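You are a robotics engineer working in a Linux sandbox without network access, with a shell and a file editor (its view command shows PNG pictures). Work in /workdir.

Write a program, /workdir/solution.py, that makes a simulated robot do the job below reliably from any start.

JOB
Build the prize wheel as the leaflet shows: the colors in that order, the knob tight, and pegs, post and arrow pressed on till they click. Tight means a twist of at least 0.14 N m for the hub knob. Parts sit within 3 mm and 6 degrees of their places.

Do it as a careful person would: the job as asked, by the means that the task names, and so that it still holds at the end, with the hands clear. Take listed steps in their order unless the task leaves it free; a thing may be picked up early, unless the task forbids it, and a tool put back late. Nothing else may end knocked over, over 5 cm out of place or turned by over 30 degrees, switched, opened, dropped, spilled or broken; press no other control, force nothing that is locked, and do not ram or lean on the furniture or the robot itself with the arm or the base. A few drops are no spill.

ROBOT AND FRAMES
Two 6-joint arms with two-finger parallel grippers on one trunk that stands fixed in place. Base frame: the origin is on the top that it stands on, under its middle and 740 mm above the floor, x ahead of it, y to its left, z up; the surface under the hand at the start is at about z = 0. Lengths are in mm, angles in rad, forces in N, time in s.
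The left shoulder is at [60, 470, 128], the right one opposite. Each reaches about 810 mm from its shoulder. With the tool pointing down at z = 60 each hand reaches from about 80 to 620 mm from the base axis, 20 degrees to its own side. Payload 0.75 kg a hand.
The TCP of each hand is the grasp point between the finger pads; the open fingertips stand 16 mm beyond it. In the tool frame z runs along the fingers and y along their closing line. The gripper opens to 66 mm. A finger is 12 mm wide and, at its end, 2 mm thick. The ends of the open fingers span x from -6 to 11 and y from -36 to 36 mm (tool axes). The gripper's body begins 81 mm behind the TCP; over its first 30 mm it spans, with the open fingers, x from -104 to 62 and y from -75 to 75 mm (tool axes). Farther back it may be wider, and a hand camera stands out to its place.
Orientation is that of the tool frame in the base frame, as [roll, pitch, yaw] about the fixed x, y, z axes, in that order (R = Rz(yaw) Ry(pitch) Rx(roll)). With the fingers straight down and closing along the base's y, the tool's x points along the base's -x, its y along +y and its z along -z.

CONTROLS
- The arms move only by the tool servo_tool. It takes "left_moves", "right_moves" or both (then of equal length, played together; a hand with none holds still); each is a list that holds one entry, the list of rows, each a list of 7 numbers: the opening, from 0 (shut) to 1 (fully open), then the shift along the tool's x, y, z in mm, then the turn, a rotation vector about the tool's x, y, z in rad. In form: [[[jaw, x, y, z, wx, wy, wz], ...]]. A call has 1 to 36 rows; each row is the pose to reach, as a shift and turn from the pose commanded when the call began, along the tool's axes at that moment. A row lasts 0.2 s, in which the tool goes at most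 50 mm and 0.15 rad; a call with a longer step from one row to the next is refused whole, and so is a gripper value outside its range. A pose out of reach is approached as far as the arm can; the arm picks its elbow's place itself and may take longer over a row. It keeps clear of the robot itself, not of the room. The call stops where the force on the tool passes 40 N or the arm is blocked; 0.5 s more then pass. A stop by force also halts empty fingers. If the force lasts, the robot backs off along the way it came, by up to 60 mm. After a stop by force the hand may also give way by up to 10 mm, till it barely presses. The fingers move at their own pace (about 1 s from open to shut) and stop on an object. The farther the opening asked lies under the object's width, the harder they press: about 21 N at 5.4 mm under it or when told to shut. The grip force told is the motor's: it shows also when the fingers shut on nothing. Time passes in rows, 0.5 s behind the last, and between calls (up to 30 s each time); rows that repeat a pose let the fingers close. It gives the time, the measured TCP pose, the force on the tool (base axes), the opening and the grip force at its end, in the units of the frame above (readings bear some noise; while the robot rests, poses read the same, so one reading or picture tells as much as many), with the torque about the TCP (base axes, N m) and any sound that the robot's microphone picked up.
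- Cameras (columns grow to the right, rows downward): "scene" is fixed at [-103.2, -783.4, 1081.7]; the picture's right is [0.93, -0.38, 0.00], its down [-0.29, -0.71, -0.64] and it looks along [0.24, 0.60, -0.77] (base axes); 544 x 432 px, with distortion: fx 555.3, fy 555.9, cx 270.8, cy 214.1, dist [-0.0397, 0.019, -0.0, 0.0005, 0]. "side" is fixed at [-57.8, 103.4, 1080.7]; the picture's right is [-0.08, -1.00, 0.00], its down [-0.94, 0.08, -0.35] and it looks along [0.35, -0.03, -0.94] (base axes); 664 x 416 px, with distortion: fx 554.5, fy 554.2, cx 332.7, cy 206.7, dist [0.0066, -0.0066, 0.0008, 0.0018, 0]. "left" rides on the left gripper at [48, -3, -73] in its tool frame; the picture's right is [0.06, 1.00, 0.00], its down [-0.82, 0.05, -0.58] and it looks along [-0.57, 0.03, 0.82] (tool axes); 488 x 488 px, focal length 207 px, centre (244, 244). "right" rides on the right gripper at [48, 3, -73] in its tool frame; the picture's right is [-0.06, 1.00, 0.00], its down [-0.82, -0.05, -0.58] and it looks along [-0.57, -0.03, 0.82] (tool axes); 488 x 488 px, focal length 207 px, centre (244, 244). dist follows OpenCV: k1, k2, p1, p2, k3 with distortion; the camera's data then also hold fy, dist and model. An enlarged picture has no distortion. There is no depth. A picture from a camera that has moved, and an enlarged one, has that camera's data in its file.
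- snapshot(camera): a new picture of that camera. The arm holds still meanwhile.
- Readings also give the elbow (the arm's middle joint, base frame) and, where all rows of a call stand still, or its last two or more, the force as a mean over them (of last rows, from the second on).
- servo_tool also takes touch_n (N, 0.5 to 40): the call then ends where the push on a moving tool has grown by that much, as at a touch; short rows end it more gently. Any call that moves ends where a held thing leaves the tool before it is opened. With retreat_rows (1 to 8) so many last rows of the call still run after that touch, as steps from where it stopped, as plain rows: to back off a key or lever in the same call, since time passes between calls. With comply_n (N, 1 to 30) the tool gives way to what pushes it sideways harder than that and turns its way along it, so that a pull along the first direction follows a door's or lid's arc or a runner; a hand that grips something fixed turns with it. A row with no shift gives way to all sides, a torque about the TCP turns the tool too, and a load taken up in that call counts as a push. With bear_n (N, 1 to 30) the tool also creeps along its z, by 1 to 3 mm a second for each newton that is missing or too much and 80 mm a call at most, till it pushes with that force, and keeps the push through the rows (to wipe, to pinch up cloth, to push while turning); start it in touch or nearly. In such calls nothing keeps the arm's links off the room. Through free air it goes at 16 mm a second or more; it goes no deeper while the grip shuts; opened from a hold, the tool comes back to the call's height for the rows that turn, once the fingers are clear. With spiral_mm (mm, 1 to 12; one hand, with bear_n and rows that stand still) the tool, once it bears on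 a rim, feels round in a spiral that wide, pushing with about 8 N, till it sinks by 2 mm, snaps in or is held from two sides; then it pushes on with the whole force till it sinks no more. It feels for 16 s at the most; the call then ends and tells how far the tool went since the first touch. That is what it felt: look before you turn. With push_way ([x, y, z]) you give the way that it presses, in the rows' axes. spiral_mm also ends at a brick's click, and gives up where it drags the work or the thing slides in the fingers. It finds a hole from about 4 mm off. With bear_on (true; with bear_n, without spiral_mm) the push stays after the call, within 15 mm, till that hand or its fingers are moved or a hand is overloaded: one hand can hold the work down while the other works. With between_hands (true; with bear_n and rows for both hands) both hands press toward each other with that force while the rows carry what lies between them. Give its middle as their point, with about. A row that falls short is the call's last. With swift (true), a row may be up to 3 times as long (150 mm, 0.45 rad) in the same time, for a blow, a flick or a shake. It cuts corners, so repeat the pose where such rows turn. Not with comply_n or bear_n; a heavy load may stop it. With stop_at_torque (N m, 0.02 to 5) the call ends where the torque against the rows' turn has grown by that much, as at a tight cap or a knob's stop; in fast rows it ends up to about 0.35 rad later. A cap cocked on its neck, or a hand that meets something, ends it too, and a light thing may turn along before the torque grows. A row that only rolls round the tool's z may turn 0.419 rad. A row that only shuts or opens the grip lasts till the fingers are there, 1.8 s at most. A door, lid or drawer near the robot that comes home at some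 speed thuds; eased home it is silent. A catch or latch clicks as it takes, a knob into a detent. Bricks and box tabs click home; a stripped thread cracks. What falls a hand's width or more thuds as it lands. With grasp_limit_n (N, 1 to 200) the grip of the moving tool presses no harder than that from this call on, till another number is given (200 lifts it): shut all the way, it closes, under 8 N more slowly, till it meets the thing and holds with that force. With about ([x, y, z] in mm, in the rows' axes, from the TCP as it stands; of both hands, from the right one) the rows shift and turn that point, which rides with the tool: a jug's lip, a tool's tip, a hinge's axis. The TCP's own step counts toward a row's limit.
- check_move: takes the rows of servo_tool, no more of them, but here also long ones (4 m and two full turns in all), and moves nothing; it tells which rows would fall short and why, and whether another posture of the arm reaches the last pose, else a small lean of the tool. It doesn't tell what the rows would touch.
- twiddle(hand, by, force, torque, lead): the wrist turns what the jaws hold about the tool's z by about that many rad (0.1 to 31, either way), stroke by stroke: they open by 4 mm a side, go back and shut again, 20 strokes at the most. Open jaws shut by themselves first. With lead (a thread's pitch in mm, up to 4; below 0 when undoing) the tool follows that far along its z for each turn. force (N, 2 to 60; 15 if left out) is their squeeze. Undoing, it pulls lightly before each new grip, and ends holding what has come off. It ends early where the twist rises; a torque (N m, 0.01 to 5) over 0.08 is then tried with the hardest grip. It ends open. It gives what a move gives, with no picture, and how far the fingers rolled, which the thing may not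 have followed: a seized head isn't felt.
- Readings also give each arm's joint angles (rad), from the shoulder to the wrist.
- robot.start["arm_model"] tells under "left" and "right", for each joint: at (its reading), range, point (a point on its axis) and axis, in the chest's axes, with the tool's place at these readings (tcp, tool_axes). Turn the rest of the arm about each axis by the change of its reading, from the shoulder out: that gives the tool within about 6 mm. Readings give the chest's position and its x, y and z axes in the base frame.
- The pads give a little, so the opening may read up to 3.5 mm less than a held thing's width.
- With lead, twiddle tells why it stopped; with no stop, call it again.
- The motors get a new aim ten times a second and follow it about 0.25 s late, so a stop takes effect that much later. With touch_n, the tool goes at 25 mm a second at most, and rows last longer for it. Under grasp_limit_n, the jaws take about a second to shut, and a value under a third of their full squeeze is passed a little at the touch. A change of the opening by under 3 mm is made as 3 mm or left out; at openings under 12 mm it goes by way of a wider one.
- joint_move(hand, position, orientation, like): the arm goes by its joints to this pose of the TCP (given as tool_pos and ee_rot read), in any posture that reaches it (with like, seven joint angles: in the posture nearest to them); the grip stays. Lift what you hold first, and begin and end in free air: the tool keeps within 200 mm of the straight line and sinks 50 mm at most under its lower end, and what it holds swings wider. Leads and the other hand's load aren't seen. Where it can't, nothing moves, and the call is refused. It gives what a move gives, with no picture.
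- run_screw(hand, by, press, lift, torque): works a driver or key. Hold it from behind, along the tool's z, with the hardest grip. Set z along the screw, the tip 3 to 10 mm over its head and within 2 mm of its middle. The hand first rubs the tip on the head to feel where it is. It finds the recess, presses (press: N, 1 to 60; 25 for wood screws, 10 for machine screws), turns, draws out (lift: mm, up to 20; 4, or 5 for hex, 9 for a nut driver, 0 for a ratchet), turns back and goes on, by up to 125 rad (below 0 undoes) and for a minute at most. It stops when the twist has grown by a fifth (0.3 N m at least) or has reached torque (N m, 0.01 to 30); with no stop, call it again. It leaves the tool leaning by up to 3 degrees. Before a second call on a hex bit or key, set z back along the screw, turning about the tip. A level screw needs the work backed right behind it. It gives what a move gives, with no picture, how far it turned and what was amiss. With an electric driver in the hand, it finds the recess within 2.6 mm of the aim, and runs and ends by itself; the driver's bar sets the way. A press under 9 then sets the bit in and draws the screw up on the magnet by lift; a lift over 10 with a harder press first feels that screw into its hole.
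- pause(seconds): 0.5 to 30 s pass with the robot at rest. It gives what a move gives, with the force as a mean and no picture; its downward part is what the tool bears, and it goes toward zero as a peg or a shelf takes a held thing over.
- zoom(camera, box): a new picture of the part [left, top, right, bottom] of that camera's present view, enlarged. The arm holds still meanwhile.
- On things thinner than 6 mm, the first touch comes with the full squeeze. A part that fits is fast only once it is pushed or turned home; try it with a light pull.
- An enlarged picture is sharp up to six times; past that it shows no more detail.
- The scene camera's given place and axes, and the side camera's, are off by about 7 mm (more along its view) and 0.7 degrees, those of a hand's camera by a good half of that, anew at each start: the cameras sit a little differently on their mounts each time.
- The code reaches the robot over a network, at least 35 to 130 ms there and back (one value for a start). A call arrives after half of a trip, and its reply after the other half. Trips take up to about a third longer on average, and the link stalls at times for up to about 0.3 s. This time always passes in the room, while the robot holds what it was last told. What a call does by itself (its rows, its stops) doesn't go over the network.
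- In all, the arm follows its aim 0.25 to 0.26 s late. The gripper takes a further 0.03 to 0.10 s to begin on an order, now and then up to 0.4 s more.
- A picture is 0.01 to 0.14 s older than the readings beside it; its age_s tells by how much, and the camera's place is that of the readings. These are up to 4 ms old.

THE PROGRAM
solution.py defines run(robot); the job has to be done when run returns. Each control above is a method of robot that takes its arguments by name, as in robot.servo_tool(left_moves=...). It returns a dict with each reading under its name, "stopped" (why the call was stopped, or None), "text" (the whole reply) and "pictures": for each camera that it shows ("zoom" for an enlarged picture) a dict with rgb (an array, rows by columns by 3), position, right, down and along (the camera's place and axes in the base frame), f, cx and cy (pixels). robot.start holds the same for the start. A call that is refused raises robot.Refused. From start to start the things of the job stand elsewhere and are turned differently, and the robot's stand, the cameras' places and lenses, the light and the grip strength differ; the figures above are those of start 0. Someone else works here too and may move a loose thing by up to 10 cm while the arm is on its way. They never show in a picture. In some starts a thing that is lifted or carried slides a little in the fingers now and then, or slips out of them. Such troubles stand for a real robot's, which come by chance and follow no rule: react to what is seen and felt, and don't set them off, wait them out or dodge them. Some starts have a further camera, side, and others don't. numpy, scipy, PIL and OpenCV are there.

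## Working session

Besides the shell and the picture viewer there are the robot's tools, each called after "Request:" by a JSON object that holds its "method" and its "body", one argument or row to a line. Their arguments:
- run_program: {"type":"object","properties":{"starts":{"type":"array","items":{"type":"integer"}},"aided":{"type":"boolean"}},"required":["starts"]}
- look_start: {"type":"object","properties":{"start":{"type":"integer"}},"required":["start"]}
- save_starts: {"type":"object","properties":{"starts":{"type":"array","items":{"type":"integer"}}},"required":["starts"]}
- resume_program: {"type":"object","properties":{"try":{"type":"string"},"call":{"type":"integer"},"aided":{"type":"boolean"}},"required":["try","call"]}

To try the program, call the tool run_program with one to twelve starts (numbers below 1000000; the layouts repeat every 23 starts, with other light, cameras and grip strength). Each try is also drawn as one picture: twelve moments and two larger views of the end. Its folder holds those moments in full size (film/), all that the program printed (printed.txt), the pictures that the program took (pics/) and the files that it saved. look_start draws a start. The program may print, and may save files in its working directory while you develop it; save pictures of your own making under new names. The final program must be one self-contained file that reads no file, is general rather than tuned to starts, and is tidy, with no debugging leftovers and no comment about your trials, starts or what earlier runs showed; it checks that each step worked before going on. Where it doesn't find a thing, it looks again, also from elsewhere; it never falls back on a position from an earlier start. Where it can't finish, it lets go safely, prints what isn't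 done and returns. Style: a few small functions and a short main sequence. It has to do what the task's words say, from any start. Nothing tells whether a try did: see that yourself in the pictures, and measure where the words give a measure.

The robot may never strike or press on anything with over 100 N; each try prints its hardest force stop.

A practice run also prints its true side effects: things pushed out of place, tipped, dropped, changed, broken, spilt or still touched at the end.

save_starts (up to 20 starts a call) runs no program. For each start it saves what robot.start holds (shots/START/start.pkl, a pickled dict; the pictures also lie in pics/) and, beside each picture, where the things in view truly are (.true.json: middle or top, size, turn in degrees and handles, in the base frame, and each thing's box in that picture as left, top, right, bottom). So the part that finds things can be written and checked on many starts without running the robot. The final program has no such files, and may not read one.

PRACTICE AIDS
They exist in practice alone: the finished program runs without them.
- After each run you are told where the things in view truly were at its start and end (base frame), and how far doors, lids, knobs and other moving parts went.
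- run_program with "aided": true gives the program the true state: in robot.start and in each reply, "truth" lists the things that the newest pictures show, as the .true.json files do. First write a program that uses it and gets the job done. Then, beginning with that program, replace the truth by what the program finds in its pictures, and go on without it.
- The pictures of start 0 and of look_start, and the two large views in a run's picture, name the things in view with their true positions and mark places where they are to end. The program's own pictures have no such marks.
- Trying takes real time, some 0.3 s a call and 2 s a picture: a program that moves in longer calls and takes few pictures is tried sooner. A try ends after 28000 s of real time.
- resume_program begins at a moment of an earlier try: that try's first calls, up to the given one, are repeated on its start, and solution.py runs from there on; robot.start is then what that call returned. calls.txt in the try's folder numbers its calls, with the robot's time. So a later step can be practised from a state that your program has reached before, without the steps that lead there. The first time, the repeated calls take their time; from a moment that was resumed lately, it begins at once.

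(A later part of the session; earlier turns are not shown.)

View /workdir/tmp/a.png

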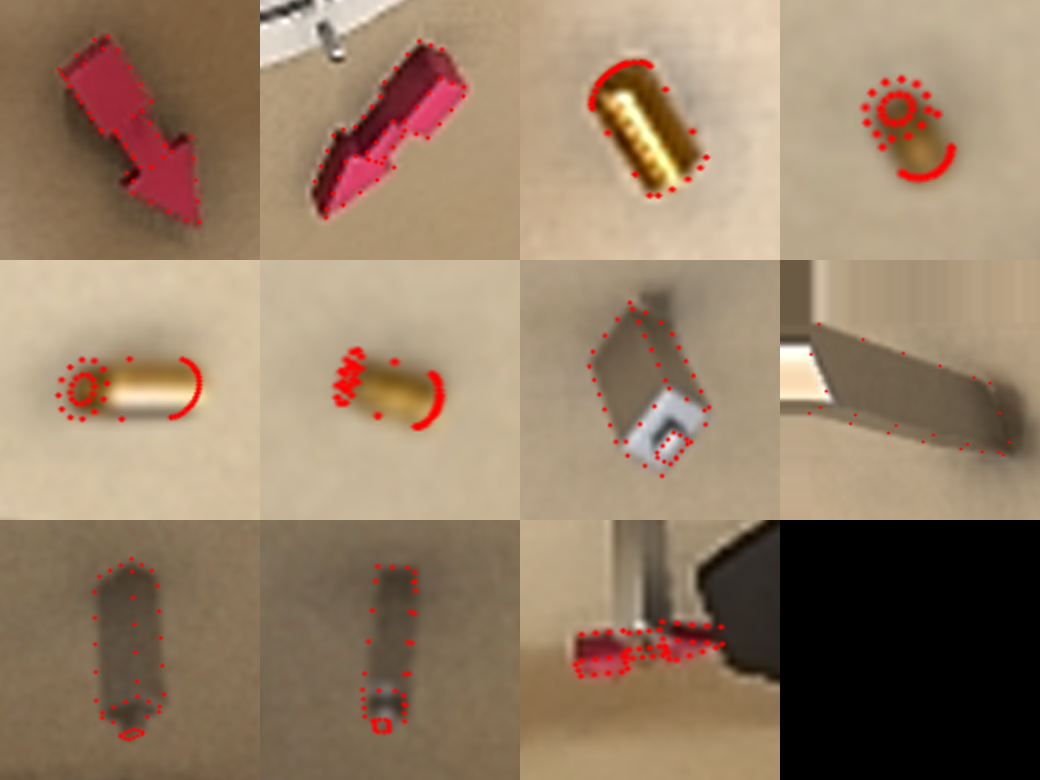

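```bash
cd /workdir; ls; wc -l src/*.py; cat build.sh resume.sh d.sh; cat dev/tap.py dev/go.py
```

```text
bak
build.sh
d.sh
dev
lab
mont.py
names.py
pics
resume.sh
runs
shots
solution.py
src
start0
sub.py
tmp
  105 src/a_geo.py
  127 src/b_shapes.py
  162 src/c_fit.py
   76 src/d_model.py
  187 src/e_arm.py
  201 src/f_find.py
  130 src/g_room.py
  106 src/h_plan.py
  179 src/i_bench.py
  155 src/j_hands.py
  107 src/k_steps.py
   83 src/l_main.py
 1618 total
#!/bin/sh
# usage: build.sh [dev files...]   (no dev files: the final program, debug lines stripped)
if [ $# = 0 ]; then cat src/*.py | grep -v '#D$' > solution.py; else cat src/*.py "$@" > solution.py; fi; python3 names.py
#!/bin/sh
# usage: resume.sh run_dir call dev_file : builds solution.py that restores the checkpoint (dev_file defines go(bench))
python3 - "$@" <<'PY'
import sys,base64,glob
d=sorted(glob.glob('/workdir/runs/%s*'%sys.argv[1]))[0]
open('/workdir/tmp/res.py','w').write('BLOB=%r\ndef run(robot):\n    go(restore(robot,BLOB))\n'%base64.b64encode(open('%s/ck_%s.pkl'%(d,sys.argv[2]),'rb').read()))
print(d.split('/')[-1])
PY
./build.sh dev/tap.py $3 tmp/res.py
#!/bin/sh
# d.sh RUN from to [grep pattern] : dbg lines
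awk -v a=$2 -v b=$3 '$1+0>=a && $1+0<=b' runs/$1*/dbg.txt | grep -v -e refine -e sigma -e '^ \[' | grep -E "${4:-.}" | sed 's/  */ /g; s/\[ /[/g; s/\. / /g; s/ \]/]/g; s/\.\]/]/g' | cut -c1-${W:-150}


# ======== DEV HARNESS (not part of the final program)
import pickle, time, sys, base64, traceback
np.set_printoptions(precision=2, suppress=True, linewidth=200)
TAP=[None]
def dbg(*a):
    with open('dbg.txt','a') as f: print('%4d'%(TAP[0].calls if TAP[0] else 0),*[round(float(x),2) if isinstance(x,(float,np.floating)) else x for x in a],file=f)
class Tap:
    def __init__(s, robot, calls=0):
        s.robot, s.start, s.Refused, s.calls = robot, robot.start, robot.Refused, calls; TAP[0]=s
        s.f=open('log.pks','wb'); pickle.dump((calls,'start',{},robot.start),s.f)
    def __getattr__(s, k):
        if k.startswith('__'): raise AttributeError(k)
        def f(**a):
            s.calls+=1; r = getattr(s.robot, k)(**a); pickle.dump((s.calls,k,a,r if k in('zoom','snapshot') else {**r,'pictures':{}}),s.f); s.f.flush()
            extra=[l for l in r['text'].split('\n') if not l.startswith(('left','right','chest','clock','taken clock','stops so far'))] if k not in('zoom','snapshot') else []
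            if extra: dbg('TEXT',k,' / '.join(extra)[:300])
            return r
        return f
_fit=fit
def fit(views,shape,guess,slack,reach,others=(),pivot=None):
    r=_fit(views,shape,guess,slack,reach,others,pivot)
    if len(views)==1 and views[0].focal>208 and TAP[0]:
        kind=lambda sh:next((k for k in SHAPES if SHAPES[k] is sh),None); v=views[0]
        if kind(shape) is None: return r
        with open('fits.pks','ab') as f: pickle.dump(dict(call=TAP[0].calls,kind=kind(shape),guess=guess,slack=slack,reach=reach,others=[(kind(s),w) for s,w in others],pivot=pivot,pose=r.pose,camera=v.camera,free=np.packbits(v.free),width=v.width),f)
    return r
def checkpoint(b,tag):
    ix=lambda t: None if t is None else b.things.index(t)
    st=dict(calls=TAP[0].calls,colours=b.colours,leaflet=b.leaflet[1],things=[{**{k:v for k,v in vars(t).items() if k!='shape'},'parent':ix(t.parent)} for t in b.things],
        arms=[{**{k:v for k,v in vars(a).items() if k not in('robot','model','reply')},'held':ix(a.held),'errors':a.model.errors,'longer':a.model.longer} for a in b.arms])
    pickle.dump(st,open('ck_%d.pkl'%TAP[0].calls,'wb')); dbg('CHECKPOINT',tag,'cpu %.0f'%time.process_time())
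def restore(robot,blob):
    st=pickle.loads(base64.b64decode(blob)); robot=Tap(robot,st['calls']); b=Bench.__new__(Bench)
    b.colours,b.leaflet,b.views=st['colours'],(leaflet_steps(424),st['leaflet']),[]
    b.things=[Thing(t['kind'],t['place']) for t in st['things']]; b.arms=[]
    for t,d in zip(b.things,st['things']): vars(t).update(d); t.parent=None if d['parent'] is None else b.things[d['parent']]
    for d in st['arms']:
        a=Arm.__new__(Arm); vars(a).update(d); a.robot=robot; a.model=Model(a.name); a.model.errors=d['errors']; a.model.longer=d.get('longer',1.5); a.held=None if d['held'] is None else b.things[d['held']]; a.reply=robot.start; a.clicked=False; b.arms.append(a)
    return b
def truth(arm,names):
    r=arm.reply; T=r['truth']; T=T['things'] if isinstance(T,dict) else T
    return [(t['name'],t['centre'],t['yaw'],t['tilt']) for t in T if any(n in t['name'] for n in names)]
def go(bench):
    try: build(bench)
    except Trouble as trouble: print("not finished:", trouble)
    for arm in bench.arms: bench.park(arm)
```

```bash
cd /workdir; cat src/a_geo.py src/b_shapes.py src/c_fit.py
```

```text
"""Builds the prize wheel: bearing, disc, knob, wedges, pegs, post and arrow, in the leaflet's order."""
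import itertools

import cv2
import numpy as np
from scipy import ndimage, optimize
from scipy.spatial.transform import Rotation

# ---------------------------------------------------------------- poses (4 x 4 matrices, mm and rad)

X, Y, Z = np.eye(3)


class Trouble(Exception):
    """A step did not work out."""


def pose(place=(0, 0, 0), turn=(0, 0, 0)):
    out = np.eye(4)
    out[:3, :3] = cv2.Rodrigues(np.array(turn, float))[0]
    out[:3, 3] = place
    return out


def inv(t):
    return np.linalg.inv(t)


def turn_of(t):
    return Rotation.from_matrix(t[:3, :3]).as_rotvec()


def yaw_of(t):
    return np.arctan2(t[1, 0], t[0, 0])


def flat(x, y, yaw=0.0, z=0.0):
    return pose((x, y, z), Z * yaw)


def apply(t, points):
    return np.asarray(points, float) @ t[:3, :3].T + t[:3, 3]


def nudge(t, step):
    """The pose shifted by step[:3] and turned by step[3:] about its own origin, in base axes."""
    out = pose(turn=step[3:]) @ t
    out[:3, 3] = t[:3, 3] + step[:3]
    return out


def gap(a, b):
    """The step that nudges pose a to pose b."""
    return np.r_[b[:3, 3] - a[:3, 3], turn_of(b @ inv(a))]


def raised(t, height):
    return pose(Z * height) @ t


def wrap(angle, period=2 * np.pi):
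    return (angle + period / 2) % period - period / 2


def norm(v):
    return np.linalg.norm(v, axis=-1)


def cheapest(option):
    return option[0]


# ---------------------------------------------------------------- the arm's kinematics

SIDE = {"left": 1, "right": -1}
UPPER, FORE, HAND = np.array([60.0, 0, 300]), 300.0, 199.7
LIMITS = np.array([[-3.05, -1.81, 0.03, -3.05, -1.83, -3.05], [3.05, 1.22, 3.10, 3.05, 2.19, 3.05]])
FLANGE = pose(turn=Y * np.pi / 2)
DOWN = pose(turn=Y * np.pi)
CAMERA = {"left": pose((47.7, -2.9, -72.6), (-0.4903, -0.4619, 1.4598)),
          "right": pose((47.7, 2.9, -72.6), (-0.4697, -0.4979, 1.5746))}


def shoulder(name):
    return np.array([60.0, 470 * SIDE[name], 128])


def forward(name, q):
    t = pose(shoulder(name), Z * q[0]) @ pose(turn=Y * q[1]) @ pose(UPPER, Y * (q[2] - np.pi / 2))
    return t @ pose(X * FORE, X * q[3]) @ pose(turn=Y * q[4]) @ pose(X * HAND, X * q[5]) @ FLANGE


def backward(name, t):
    """The joint angles, elbow up, that give this tool pose; None out of reach."""
    wrist = t[:3, 3] - t[:3, 2] * HAND - shoulder(name)
    span, upper = norm(wrist), norm(UPPER)
    if not 20 < span < upper + FORE - 0.01:
        return None
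    heading, rise = np.arctan2(wrist[1], wrist[0]), np.arcsin(wrist[2] / span)
    first = rise + np.arccos((upper ** 2 + span ** 2 - FORE ** 2) / (2 * upper * span))
    second = rise - np.arccos((FORE ** 2 + span ** 2 - upper ** 2) / (2 * FORE * span))
    lean = np.arctan2(UPPER[2], UPPER[0]) - first
    m = (pose(turn=Z * heading) @ pose(turn=-Y * second)).T @ t @ FLANGE.T
    return np.array([heading, lean, np.pi / 2 - lean - second, np.arctan2(m[1, 0], -m[2, 0]),
                     np.arccos(np.clip(m[0, 0], -1, 1)), np.arctan2(m[0, 1], m[0, 2])])


# ---------------------------------------------------------------- the shapes of the parts

class Prism:
    """An outline drawn up from one height to another. A hole shows only its mouth, a rounded top only its far edge."""

    def __init__(self, outline, low, high, hole=False, top=True, foot=True, rounded=False):
        self.corners, self.low, self.high = np.array(outline, float), low, high
        self.hole, self.hides, self.top, self.foot, self.rounded = hole, not hole, top, foot, rounded
        sides = np.roll(self.corners, -1, 0) - self.corners
        self.lengths = norm(sides)
        self.ways = sides / self.lengths[:, None]
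        self.normals = self.ways[:, ::-1] * [1, -1]
        self.sharp = (self.ways * np.roll(self.ways, 1, 0)).sum(1) < 0.8

    @property
    def points(self):
        return np.concatenate([np.insert(self.corners, 2, z, 1) for z in (self.low, self.high)])

    def edges(self, eye, step):
        facing = ((eye[:2] - self.corners) * self.normals).sum(1) > 0
        ends = np.r_[0, np.cumsum(self.lengths)]
        count = max(12, int(ends[-1] / step))
        run = (np.arange(count) + 0.5) * ends[-1] / count
        side = np.searchsorted(ends, run) - 1
        rim = self.corners[side] + self.ways[side] * (run - ends[side])[:, None]
        wall = facing[side] & (not self.hole)
        top = (~wall if self.rounded else wall | (eye[2] > self.high)) & self.top
        bottom = (wall & self.foot) | (eye[2] < self.low)
        points = [np.insert(rim[top], 2, self.high, 1), np.insert(rim[bottom], 2, self.low, 1)]
        ways = [np.insert(self.ways[side][shown], 2, 0, 1) for shown in (top, bottom)]
        count = 0 if self.hole else int((self.high - self.low) / step)
        heights = self.low + (np.arange(count) + 0.5) * (self.high - self.low) / max(count, 1)
        for corner in self.corners[(facing != np.roll(facing, 1)) | (facing & self.sharp)]:
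            points.append(np.c_[np.tile(corner, (count, 1)), heights])
            ways.append(np.tile(Z, (count, 1)))
        return np.concatenate(points), np.concatenate(ways)

    def depths(self, points):
        """How far the points lie outside each face."""
        return np.c_[points[:, :2] @ self.normals.T - (self.normals * self.corners).sum(1),
                     points[:, 2] - self.high, self.low - points[:, 2]]

    def blocks(self, eye, points):
        near = self.depths(points) + 0.25
        change = self.depths(eye[None]) + 0.25 - near
        crossing = -near / np.where(abs(change) < 1e-9, 1e-9, change)
        return np.where(change < 0, crossing, 0).max(1).clip(0) < np.where(change >= 0, crossing, 1).min(1).clip(None, 1)


def ring(radius, count, phase=0.0):
    angles = phase + np.arange(count) * 2 * np.pi / count
    return np.c_[np.cos(angles), np.sin(angles)] * radius


def circle(radius, centre=(0, 0)):
    return ring(radius, 96 if radius > 50 else 40) + centre


def box(length, width, centre=(0, 0)):
    return np.array([[1, -1], [1, 1], [-1, 1], [-1, -1]]) * [length / 2, width / 2] + centre


def mouth(radius, height, centre=(0, 0)):
    return Prism(circle(radius, centre), height, height, hole=True)


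def turned(outline, angle):
    return np.asarray(outline) @ pose(turn=Z * angle)[:2, :2].T


class Dome:
    """The rounded end of a body of revolution, given as (radius, height) pairs."""
    hides = False

    def __init__(self, profile):
        self.points = np.concatenate([np.insert(circle(radius), 2, z, 1) for radius, z in profile])
        self.foot = profile[0][1]

    def edges(self, eye, step):
        rays = self.points - eye
        axes = np.linalg.svd(rays.mean(0)[None])[2]
        seen = rays @ axes[1:].T / (rays @ axes[:1].T)
        hull = self.points[cv2.convexHull(seen.astype(np.float32), returnPoints=False)[:, 0]]
        ways = np.roll(hull, -1, 0) - hull
        middles = hull + ways / 2
        keep = middles[:, 2] > self.foot + 0.01
        return middles[keep], ways[keep] / norm(ways[keep])[:, None]


def wedge_outline():
    arc = np.linspace(-0.496, 0.496, 13)
    return np.r_[[[33.4, -16.6]], np.c_[np.cos(arc), np.sin(arc)] * 84.5, [[33.4, 16.6]]] - (WEDGE_RADIUS, 0)


SIXTH = np.pi / 3
PLATE_TOP, AXLE, SOCKET = 18.0, (-37.7, 0), (94.8, 0)
POCKET_FLOOR, RIM_TOP, STUDS, WEDGE_RADIUS = 7.2, 12.0, ring(94, 6), 59.0
SHAPES = {
    "base": [Prism(box(245, 170), 3.5, PLATE_TOP, foot=False),
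             Prism(circle(5, AXLE), PLATE_TOP, 61), Prism(circle(4, AXLE), 61, 72.3, foot=False),
             Prism(box(28.6, 22.4, SOCKET), PLATE_TOP, 32.7), Prism(box(21.2, 15.4, SOCKET), PLATE_TOP, 32.7, hole=True)],
    "bearing": [Prism(circle(16), 0, 12), mouth(6.8, 12)],
    "disc": [Prism(circle(102), 0, 10.5, top=False, foot=False), mouth(102, RIM_TOP), mouth(86, 10.5),
             Prism(circle(15), POCKET_FLOOR, 30.2, foot=False), mouth(5.3, 30.2),
             *(Prism(turned(box(56, 3.4, (58, 0)), k * SIXTH), POCKET_FLOOR, 11.6, foot=False) for k in range(6)),
             *(Prism(circle(2.5, stud), RIM_TOP, 21.4, foot=False) for stud in STUDS), *(mouth(1.9, 22.3, stud) for stud in STUDS)],
    "knob": [Prism(ring(16.3 + 0.45 * np.cos(np.arange(96) * np.pi / 4)[:, None], 96), 8.3, 19.6, rounded=True),
             Prism(circle(10.3), 0, 8.3, foot=False)],
    "wedge": [Prism(wedge_outline(), 0, 14)],
    "peg": [Prism(circle(6.5), 0, 19, top=False), Dome([(6.5, 19), (6.3, 19.9), (5.6, 20.7), (3.6, 22)]), mouth(3.2, 0)],
    "post": [Prism(box(19.3, 13.8), 0, 54.5), Prism(box(7.5, 4.8), 54.5, 62.5, foot=False)],
    "arrow": [Prism(box(21.7, 15.7), 0, 12.4), Prism(box(18.4, 9, (20, 0)), 0, 8),
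              Prism([[29.2, -12], [56, 0], [29.2, 12]], 0, 8.2)],
    "leaflet": [Prism(box(301, 424, (150.5, 0)), -3, 0, foot=False), mouth(35, 0, (48, -90))]}
# of the parts that are nearly round: their round outline, and the angle after which the rest repeats
ROUND_PARTS = {"disc": (SHAPES["disc"][:5], SIXTH), "knob": ([Prism(circle(16.3), 8.3, 19.6, rounded=True)], SIXTH / 2)}
LYING = pose((-11, 0, 6.5), Y * np.pi / 2)
LEANING = pose((0, 0, 4.5), -Y * np.pi / 3)
FINGER = [(16, -1.4, 8.3, 0, 2), (-38, -27, 22, 4.5, 23), (-51, -33, 31, 5.5, 27), (-62, -25, 24, 6, 27), (-81, -25, 24, 6, 30)]


def finger_pieces(width):
    """Convex pieces of both fingers in the tool frame. FINGER lists sections: z, x from and to, y from and to."""
    return [np.array([(x, side * (width / 2 + y), z) for z, *spans in sections for x in spans[:2] for y in spans[2:]])
            for side in (1, -1) for sections in zip(FINGER, FINGER[1:])]


# ---------------------------------------------------------------- pictures, and fitting shapes to their edges

class View:
    """A hand camera's picture, with the camera's pose and the mask of the hand's own fingers."""

    def __init__(self, picture, arm, width):
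        self.rgb = picture["rgb"]
        self.smooth = cv2.GaussianBlur(np.sqrt(self.rgb.astype(np.float32) + 8) * 20, (0, 0), 0.7)
        self.focal, self.centre = picture["f"], np.array([picture["cx"], picture["cy"]])
        axes = np.array([picture["right"], picture["down"], picture["along"]]).T
        self.camera = pose(picture["position"], Rotation.from_matrix(axes).as_rotvec())
        self.arm, self.width, self.q = arm, width, backward(arm, self.camera @ inv(CAMERA[arm]))
        self.free, self.base = np.ones(self.rgb.shape[:2], np.uint8), None

    @property
    def eye(self):
        return self.camera[:3, 3]

    def pixel(self, points):
        local = apply(inv(self.camera), points)
        return local[..., :2] / np.maximum(local[..., 2:], 1e-3) * self.focal + self.centre

    def on_level(self, pixels, height):
        """The points at this height that the pixels show."""
        rays = np.insert((np.asarray(pixels, float) - self.centre) / self.focal, 2, 1, -1) @ self.camera[:3, :3].T
        return self.eye + rays * ((height - self.eye[2]) / np.minimum(rays[..., 2:], -1e-3))

    def sees(self, points):
        return self.sample(self.free, self.pixel(points)[None], cv2.BORDER_CONSTANT)[0] > 0

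    def sample(self, image, pixels, border=cv2.BORDER_REPLICATE):
        grid = np.clip(pixels - 0.5, -1e4, 1e4).astype(np.float32)
        return cv2.remap(image, grid[..., 0], grid[..., 1], cv2.INTER_LINEAR, borderMode=border)

    def cover(self, mask, points, margin):
        """Takes a convex thing out of a mask, with a margin in pixels."""
        points = points[apply(inv(self.camera), points)[:, 2] > 2]
        if len(points) > 2:
            hull = cv2.convexHull(np.clip(self.pixel(points), -2e4, 2e4).astype(np.int32))
            cv2.fillConvexPoly(mask, hull, 0)
            cv2.polylines(mask, [hull], True, 0, 2 * margin)

    def place(self, model, margin=2):
        """Sets the camera's pose by an arm's model and masks the fingers."""
        tool = model.tool(self.q)
        self.camera = tool @ model.mount
        self.free[:] = 1
        for piece in finger_pieces(self.width):
            self.cover(self.free, apply(tool, piece), int(margin * self.focal / 207 + 0.5))

    def colours(self, points):
        """The colours at those of the points that are in view."""
        return self.sample(self.rgb, self.pixel(points)[None])[0][self.sees(points)]

    def edges_near(self, pixels, normals, reach):
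        """The offsets along the normals, and the strengths, of the three strongest edges within reach."""
        steps = np.arange(-reach - 1.5, reach + 1.6, 0.5)
        line = pixels[:, None] + normals[:, None] * steps[:, None]
        along = normals[:, None, ::-1] * [1, -1]
        profile = sum(self.sample(self.smooth, line + along * k) for k in (-2.4, -1.2, 0, 1.2, 2.4)) / 5
        slope = norm(profile[:, 2:] - profile[:, :-2])
        peaks = np.where((slope[:, 1:-1] >= slope[:, :-2]) & (slope[:, 1:-1] > slope[:, 2:]), slope[:, 1:-1], 0)
        best, rows = np.argsort(-peaks, 1)[:, :3], np.arange(len(pixels))[:, None]
        before, top, after = (slope[rows, best + k] for k in range(3))
        return steps[best + 2] + 0.25 * (before - after) / np.minimum(before - 2 * top + after, -1e-6), peaks[rows, best]


def visible_edges(view, shape, where, others=()):
    """Points on the edges of a shape that the view shows, and their directions, in the shape's frame."""
    eye = apply(inv(where), view.eye)
    step = max(0.7, 5 * norm(eye) / view.focal)
    points, ways = (np.concatenate(a) for a in zip(*(prism.edges(eye, step) for prism in shape)))
    seen = view.sees(apply(where, points))
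    for solid, place in [(shape, where), *others]:
        back = inv(place)
        for prism in solid:
            if prism.hides and seen.any():
                seen[seen] = ~prism.blocks(apply(back, view.eye), apply(back @ where, points[seen]))
    return points[seen], ways[seen]


class Fit:
    """A fitted pose, the information on it, and the number and share of edge points that support it."""

    def __init__(self, where, info, count, total):
        self.pose, self.info, self.count, self.total, self.share = where, info, count, total, count / max(total, 1)

    def merit(self):
        return self.count - 2 * (self.total - self.count)


def fit(views, shape, guess, slack, reach, others=(), pivot=None):
    """Moves a shape from its guessed pose till its edges lie on the views' edges.

    slack: how far it may be off, as standard deviations of a nudge (or of a step along and about the pivot's axes);
    reach: how far to seek edges, in mm."""
    where, lever = guess, np.eye(6)
    if pivot is not None:
        lever[:3, 3:] = np.cross(np.eye(3), pivot[:3, 3] - guess[:3, 3]).T
        lever = np.kron(np.eye(2), pivot[:3, :3].T) @ lever
    prior = lever.T @ np.diag(1 / np.square(slack)) @ lever
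    info, count, total = np.zeros((6, 6)), 0, 0
    for shrink in (1, 0.6, 0.35, 0.2, 0.1, 0):
        found = []
        for view in views:
            points, ways = visible_edges(view, shape, where, others)
            if len(points):
                scale = view.focal / np.median(norm(apply(where, points) - view.eye))
                width = max(2.0, max(shrink * reach, 0.7) * scale)
                pixels = view.pixel(apply(where, points))
                normals = (view.pixel(apply(where, points + ways * 0.1)) - pixels)[:, ::-1] * [1, -1]
                normals /= norm(normals)[:, None] + 1e-9
                found.append((view, points, pixels, normals, width, *view.edges_near(pixels, normals, width)))
        for _ in range(4):
            info, pull, count, total = np.zeros((6, 6)), np.zeros(6), 0, 0
            for view, points, pixels, normals, width, offsets, strengths in found:
                world = apply(where, points)
                local = apply(inv(view.camera), world)
                misses = offsets - ((view.pixel(world) - pixels) * normals).sum(1)[:, None]
                weights = np.clip(strengths / 6 - 0.3, 0, 1) * np.sqrt(strengths / (strengths[:, :1] + 1e-6))
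                weights = weights / (1 + (misses / max(0.7, width / 3)) ** 2) ** 2
                pick = np.arange(len(points)), weights.argmax(1)
                slope = np.c_[normals, -(normals * local[:, :2]).sum(1) / local[:, 2]] * view.focal / local[:, 2:]
                slope = slope @ view.camera[:3, :3].T
                jacobian = np.c_[slope, np.cross(world - where[:3, 3], slope)]
                weight = weights[pick] / max(0.7, width / 3) ** 2
                info += jacobian.T @ (jacobian * weight[:, None])
                pull += jacobian.T @ (weight * misses[pick])
                count += ((abs(misses) < 0.6 * width) & (strengths > 3)).any(1).sum()
                total += len(points)
            where = nudge(where, np.linalg.solve(info + prior, pull + prior @ gap(where, guess)))
    return Fit(where, info, count, total)


def best_spin(views, solids, others, period):
    """The turn of the first solid about its z, with the other solids riding on it, that lays their edges best on the views'."""
    angles, hub = np.arange(-period / 2, period / 2, 0.004), solids[0][1]
    turns, scores = np.array([hub @ flat(0, 0, angle) @ inv(hub) for angle in angles]), np.zeros(len(angles))
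    for view, solid in itertools.product(views, solids):
        points, ways = visible_edges(view, *solid, [other for other in solids + others if other is not solid])
        if len(points):
            pixels, ahead = (view.pixel(np.array([apply(where, p) for where in turns @ solid[1]])) for p in (points, points + ways))
            across = (ahead - pixels)[..., ::-1] * [1, -1]
            across *= np.maximum(0.4, 1 / (norm(across)[..., None] + 1e-9))
            slopes = norm(view.sample(view.smooth, pixels + across) - view.sample(view.smooth, pixels - across))
            scores += (slopes / (slopes + 12)).sum(1)
    return turns[ndimage.gaussian_filter1d(scores, 1).argmax()]


def fit_part(views, kind, guess, slack, reach, others=(), pivot=None, riders=()):
    """Fits a part. A nearly round one is fitted by its round edges, spun into place with the riders on it, then fitted whole."""
    def carried(where):
        return [(solid, where @ place) for solid, place in riders]

    shape = SHAPES[kind]
    if kind in ROUND_PARTS:
        outline, period = ROUND_PARTS[kind]
        guess, reach = fit(views, outline, guess, slack, reach, [*others, *carried(guess)], pivot).pose, 1.2
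        guess = best_spin(views, [(shape, guess), *carried(guess)], list(others), period) @ guess
    return fit(views, shape, guess, slack, reach, [*others, *carried(guess)], pivot)
```

```bash
cd /workdir; cat src/d_model.py src/e_arm.py
```

```text
# ---------------------------------------------------------------- where an arm truly is

class Model:
    """An arm's errors: joint offsets, sag of shoulder and elbow, the place of its foot and camera, its fingers' length."""

    SPREAD = np.repeat([0.035, 0.012, 4.0, 0.008, 4.0, 0.009], [6, 2, 3, 3, 3, 3])

    def __init__(self, name):
        self.name, self.errors, self.longer = name, np.zeros(len(self.SPREAD)), 0.0

    @property
    def mount(self):
        return pose(-Z * self.longer) @ nudge(CAMERA[self.name], self.errors[14:])

    @property
    def limits(self):
        """The lowest and highest joint readings that keep the joints off their stops."""
        return LIMITS + [0.05 - np.minimum(self.errors[:6], 0), -0.05 - np.maximum(self.errors[:6], 0)]

    def tool(self, q):
        q = q + self.errors[:6] + np.r_[0, self.errors[6:8] * (q[1:3] - (0.4, 1.0)), 0, 0, 0]
        return self.foot() @ forward(self.name, q) @ pose(Z * self.longer)

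    def foot(self):
        return pose(shoulder(self.name) + self.errors[8:11], self.errors[11:14]) @ pose(-shoulder(self.name))

    def joints(self, tool):
        """The joint readings at which the tool truly has this pose; None out of reach."""
        q = backward(self.name, inv(self.foot()) @ tool @ pose(-Z * self.longer))
        if q is not None:
            q = q - self.errors[:6]
            q[1:3] = (q[1:3] + self.errors[6:8] * (0.4, 1.0)) / (1 + self.errors[6:8])
        return q


class Sighting:
    """Where a thing that lies still was seen, in the frame of the camera that saw it."""

    def __init__(self, view, key, found):
        self.arm, self.q, self.key, self.seen = view.arm, view.q, key, inv(view.camera) @ found.pose
        axes = np.kron(np.eye(2), found.pose[:3, :3])
        spread = axes.T @ inv(found.info + np.diag([1e-3] * 3 + [10.0] * 3)) @ axes
        self.weight = np.linalg.cholesky(inv(spread + np.diag([0.25] * 3 + [0.0012] * 3) ** 2)).T

    def miss(self, model, where):
        off = inv(model.tool(self.q) @ model.mount @ self.seen) @ where
        return self.weight @ np.r_[off[:3, 3], cv2.Rodrigues(off[:3, :3])[0][:, 0]]


def adjust(models, sightings, places):
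    """Fits the arms' errors and the flat places of the things to the sightings; returns the new places."""
    size, first = len(Model.SPREAD), len(models) * len(Model.SPREAD)
    x = np.concatenate([model.errors / Model.SPREAD for model in models.values()] +
                       [[*place[:2, 3], yaw_of(place)] for place in places])
    prior = np.diag(np.where(np.arange(len(x)) < first, 1.0, 1e-9))

    def miss(sighting, values):
        models[sighting.arm].errors = values[:size] * Model.SPREAD
        return sighting.miss(models[sighting.arm], flat(*values[size:]))

    for scale in (30, 20, 12, 8, 5, 4, 3, 3):
        info, pull = prior.copy(), -prior @ x * (np.arange(len(x)) < first)
        for sighting in sightings:
            own = np.r_[size * list(models).index(sighting.arm) + np.arange(size), first + 3 * sighting.key + np.arange(3)]
            now = miss(sighting, x[own])
            slopes = np.array([miss(sighting, x[own] + step) - now for step in np.eye(size + 3) * 1e-4]) * 1e4
            weight = 1 / (1 + (norm(now) / scale) ** 2)
            info[np.ix_(own, own)] += weight * slopes @ slopes.T
            pull[own] -= weight * slopes @ now
        x += np.linalg.solve(info, pull)
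    for model, errors in zip(models.values(), x[:first].reshape(-1, size)):
        model.errors = errors * Model.SPREAD
    dbg('sigma', np.sqrt(np.diag(inv(info)))[:first].reshape(2, -1)[:, 14:17] * 4)  #D
    return [flat(*place) for place in x[first:].reshape(-1, 3)]


# ---------------------------------------------------------------- moving one arm

OPEN = 66.0
STIFFNESS = np.array([43, 265, 227, 10.4, 37, 10.4]) * 1000


def between(a, b, share):
    return nudge(a, gap(a, b) * share)


def eased(count):
    """Shares of a way, for so many rows, that start and end gently."""
    t = np.arange(1, count + 1) / count
    return (t + t * t * (3 - 2 * t)) / 2


def jacobian(name, q):
    return np.array([gap(forward(name, q), forward(name, q + step)) for step in np.eye(6) * 1e-4]).T * 1e4


def joint_line(name, start, end, pace):
    """Joint angles from one posture to another, by about so many mm a row."""
    length = max(norm(gap(forward(name, start), forward(name, end))[:3]), abs(end - start).max() * 350)
    return [start + (end - start) * share for share in eased(int(length / pace) + 2)]


def lag(name, q):
    """How far each joint sags beyond its command, and how far friction keeps it behind."""
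    tool, heading = forward(name, q), pose(turn=Z * q[0])
    elbow = apply(pose(turn=Y * q[1]), UPPER)[0]
    load = (0.75 * elbow + heading[:3, 0] @ (1.25 * (tool[:3, 3] - shoulder(name)) + (72 - 1.25 * HAND) * tool[:3, 2])) / 100
    wrist = np.cross(Z, tool[:3, 2]) @ (heading @ pose(turn=Y * (q[1] + q[2] - np.pi / 2)) @ pose(turn=X * q[3]))[:3, :2]
    return np.r_[0, 2.1 + 2.9 * load, 6, 6.2 * wrist, 0] / 1000, np.array([2.7, 9.4 + 1.4 * load, 7, 3, 3, 4]) / 1000


class Arm:
    """An arm, led by its joint angles so that their sag and friction can be made up for."""

    def __init__(self, robot, name):
        self.robot, self.name, self.model = robot, name, Model(name)
        self.jaw, self.held, self.carried, self.clicked = OPEN, None, None, False
        self.note(robot.start)
        self.relax()

    def note(self, reply):
        turn = Rotation.from_euler("xyz", reply[self.name + "_ee_rot"]).as_rotvec()
        self.q = backward(self.name, pose(reply[self.name + "_tool_pos"], turn))
        self.width, self.reply = reply[self.name + "_gripper_width"], reply
        self.clicked |= any(sound in str(reply.get("heard")) for sound in ("snap", "click"))
        return reply

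    @property
    def tool(self):
        return self.model.tool(self.q)

    @property
    def load(self):
        """Points on the held thing, in the tool frame."""
        return np.concatenate([apply(self.carried, prism.points) for prism in self.held.shape]) if self.held else np.zeros((0, 3))

    def command(self, push=0.0):
        """The pose to command so that the joints come to their goal and the tool pushes down with so many N."""
        sag, band = lag(self.name, self.goal)
        give = -push * jacobian(self.name, self.goal)[2] / STIFFNESS if push else 0
        return forward(self.name, self.goal - sag + self.lean * band + self.trim + give)

    def relax(self):
        """Commands the pose that just holds the arm where it is."""
        self.goal, self.lean, self.trim = self.q, np.zeros(6), np.zeros(6)
        self.aim = self.command()
        angles = Rotation.from_matrix(self.aim[:3, :3]).as_euler("xyz")
        self.note(self.robot.joint_move(hand=self.name, position=self.aim[:3, 3].tolist(), orientation=angles.tolist(),
                                        like=[float(angle) for angle in self.reply[self.name + "_joint angles"]]))

    def follow(self, aims, **options):
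        """Plays commanded poses as rows."""
        rows, start = [], self.aim
        for aim in aims:
            step = gap(self.aim, aim)
            rolls = norm(step[:3]) < 1e-6 and norm(np.cross(step[3:], aim[:3, 2])) < 1e-6
            count = int(max(norm(step[:3]) / 48, norm(step[3:]) / (0.41 if rolls else 0.14))) + 1
            rows += [between(self.aim, aim, (k + 1) / count) for k in range(count)]
            self.aim = aim
        while rows:
            steps = list(itertools.takewhile(lambda step: norm(turn_of(step)) < 2.2, inv(start) @ rows[:36]))
            moves = [[self.jaw / OPEN, *step[:3, 3].tolist(), *turn_of(step).tolist()] for step in steps]
            start, rows = rows[len(steps) - 1], rows[len(steps):]
            stopped = self.note(self.robot.servo_tool(**{self.name + "_moves": [moves]}, **options))["stopped"]
            if stopped:
                self.relax()
                raise Trouble(f"the {self.name} arm {stopped}")

    def play(self, path, rest=1):
        """Follows a path of joint angles, after taking up the joints' slack."""
        if any(q is None for q in path):
            raise Trouble(f"a way leads out of the {self.name} arm's reach")
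        ahead = path[min(2, len(path) - 1)] - self.goal
        self.lean = np.where(abs(ahead) > 0.003, 0.7 * np.sign(ahead), self.lean)
        aims = [self.command()]
        for q in np.clip(path, *self.model.limits):
            self.trim *= np.exp(-abs(q - self.goal).max() / 0.3)
            self.goal, self.lean = q, np.clip(self.lean + (q - self.goal) / 0.002, -1, 1)
            aims.append(self.command())
        self.follow(aims + aims[-1:] * rest)

    def glide(self, tool, pace=5.0):
        """Moves the tool along a straight line, by so many mm a row."""
        start = self.model.tool(self.goal)
        step = gap(start, tool)
        count = int(max(norm(step[:3]), 150 * norm(step[3:])) / pace) + 2
        self.play([self.model.joints(between(start, tool, share)) for share in eased(count)])

    def steps_to(self, tool, point):
        """The steps of shoulder and wrist that bring a point on the tool to where this pose has it, and how each moves it."""
        slopes = jacobian(self.name, self.q)[:, [1, 3, 4]]
        slopes = slopes[:3] + np.cross(slopes[3:].T, self.tool[:3, :3] @ point).T
        steps = np.linalg.solve(slopes.T @ slopes + np.eye(3) * 200, slopes.T @ (apply(tool, point) - apply(self.tool, point)))
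        return steps, (slopes * steps).T

    def hover(self, tool, point, tolerance):
        """Stops a few mm over a pose and trims the wrist, so that a dip leads a point on the tool to its place there."""
        self.glide(raised(tool, 3.5), 4)
        self.lean[:] = 0
        band, last, sunk = lag(self.name, self.q)[1][3:5] * 0.6, np.zeros(2), False
        for _ in range(24):
            steps, moves = self.steps_to(tool, point)
            depth = -moves[0, 2]
            if depth < 0.5 or (depth > 7 and not sunk):
                self.dip(min(depth - 3.5, 8))
                self.lean[:], sunk = 0, depth > 7 or sunk
            elif norm(moves[1] + moves[2]) < tolerance:
                break
            else:
                step = np.clip(steps[1:], -0.02, 0.02) * (norm(moves[1:]) > 0.2)
                way = np.where(step, np.sign(step), last)
                self.trim[3:5] += step * 0.8 + (way - last) * band
                last = way
                self.follow([self.command()] * 2)
        self.trim[3:5] -= last * band
        dbg('hover', _, depth, moves[1] + moves[2])  #D

    def sink(self, tool, point):
        """Dips from a hover to its pose."""
        for least in (0, 1):
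            depth = (apply(self.tool, point) - apply(tool, point))[2]
            if depth > least:
                self.dip(min(depth, 7))
        dbg('sink', apply(self.tool, point) - apply(tool, point))  #D

    def dip(self, depth):
        """Lowers the tool a little by the shoulder alone, which keeps the other joints still."""
        step = np.eye(6)[1] * depth / -jacobian(self.name, self.goal)[2, 1]
        self.play([self.goal + step * share for share in np.linspace(0, 1, int(abs(depth) / 1.5) + 2)[1:]], 2)

    def bear(self, push):
        """Pushes straight down with so many N, from the height that the tool has got to."""
        tool = self.model.tool(self.goal)
        self.goal = self.model.joints(raised(tool, self.tool[2, 3] - tool[2, 3]))
        self.follow([self.command(push - 1.5)] + [self.command(push)] * 3)

    def roll(self, angle, pace=0.4, push=0.0, **options):
        """Turns the last joint to an angle, by so many rad a row."""
        aims, start = [self.command(push)], self.goal
        for value in np.linspace(start[5], angle, int(abs(angle - start[5]) / pace) + 2)[1:]:
            self.goal = np.r_[start[:5], value]
            aims.append(self.command(push))
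        self.follow(aims + aims[-1:] * 2, **options)

    def grip(self, opening, **options):
        self.jaw = float(np.clip(opening, 0, OPEN))
        self.follow([self.aim] * 3, **options)

    def look(self, centre=None, size=0):
        """A picture; with a centre, an enlarged one that spans so many mm around it."""
        if centre is None:
            picture = self.robot.snapshot(camera=self.name)["pictures"][self.name]
        else:
            local = apply(inv(self.tool @ self.model.mount), centre)
            half = float(np.clip(size / 2 / local[2] * 207, 41, 240))
            middle = np.clip(local[:2] / local[2] * 207 + 244, half, 488 - half)
            corners = np.r_[middle - half, middle + half].round().astype(int).tolist()
            picture = self.robot.zoom(camera=self.name, box=corners)["pictures"]["zoom"]
        view = View(picture, self.name, self.width)
        view.place(self.model)
        return view
```

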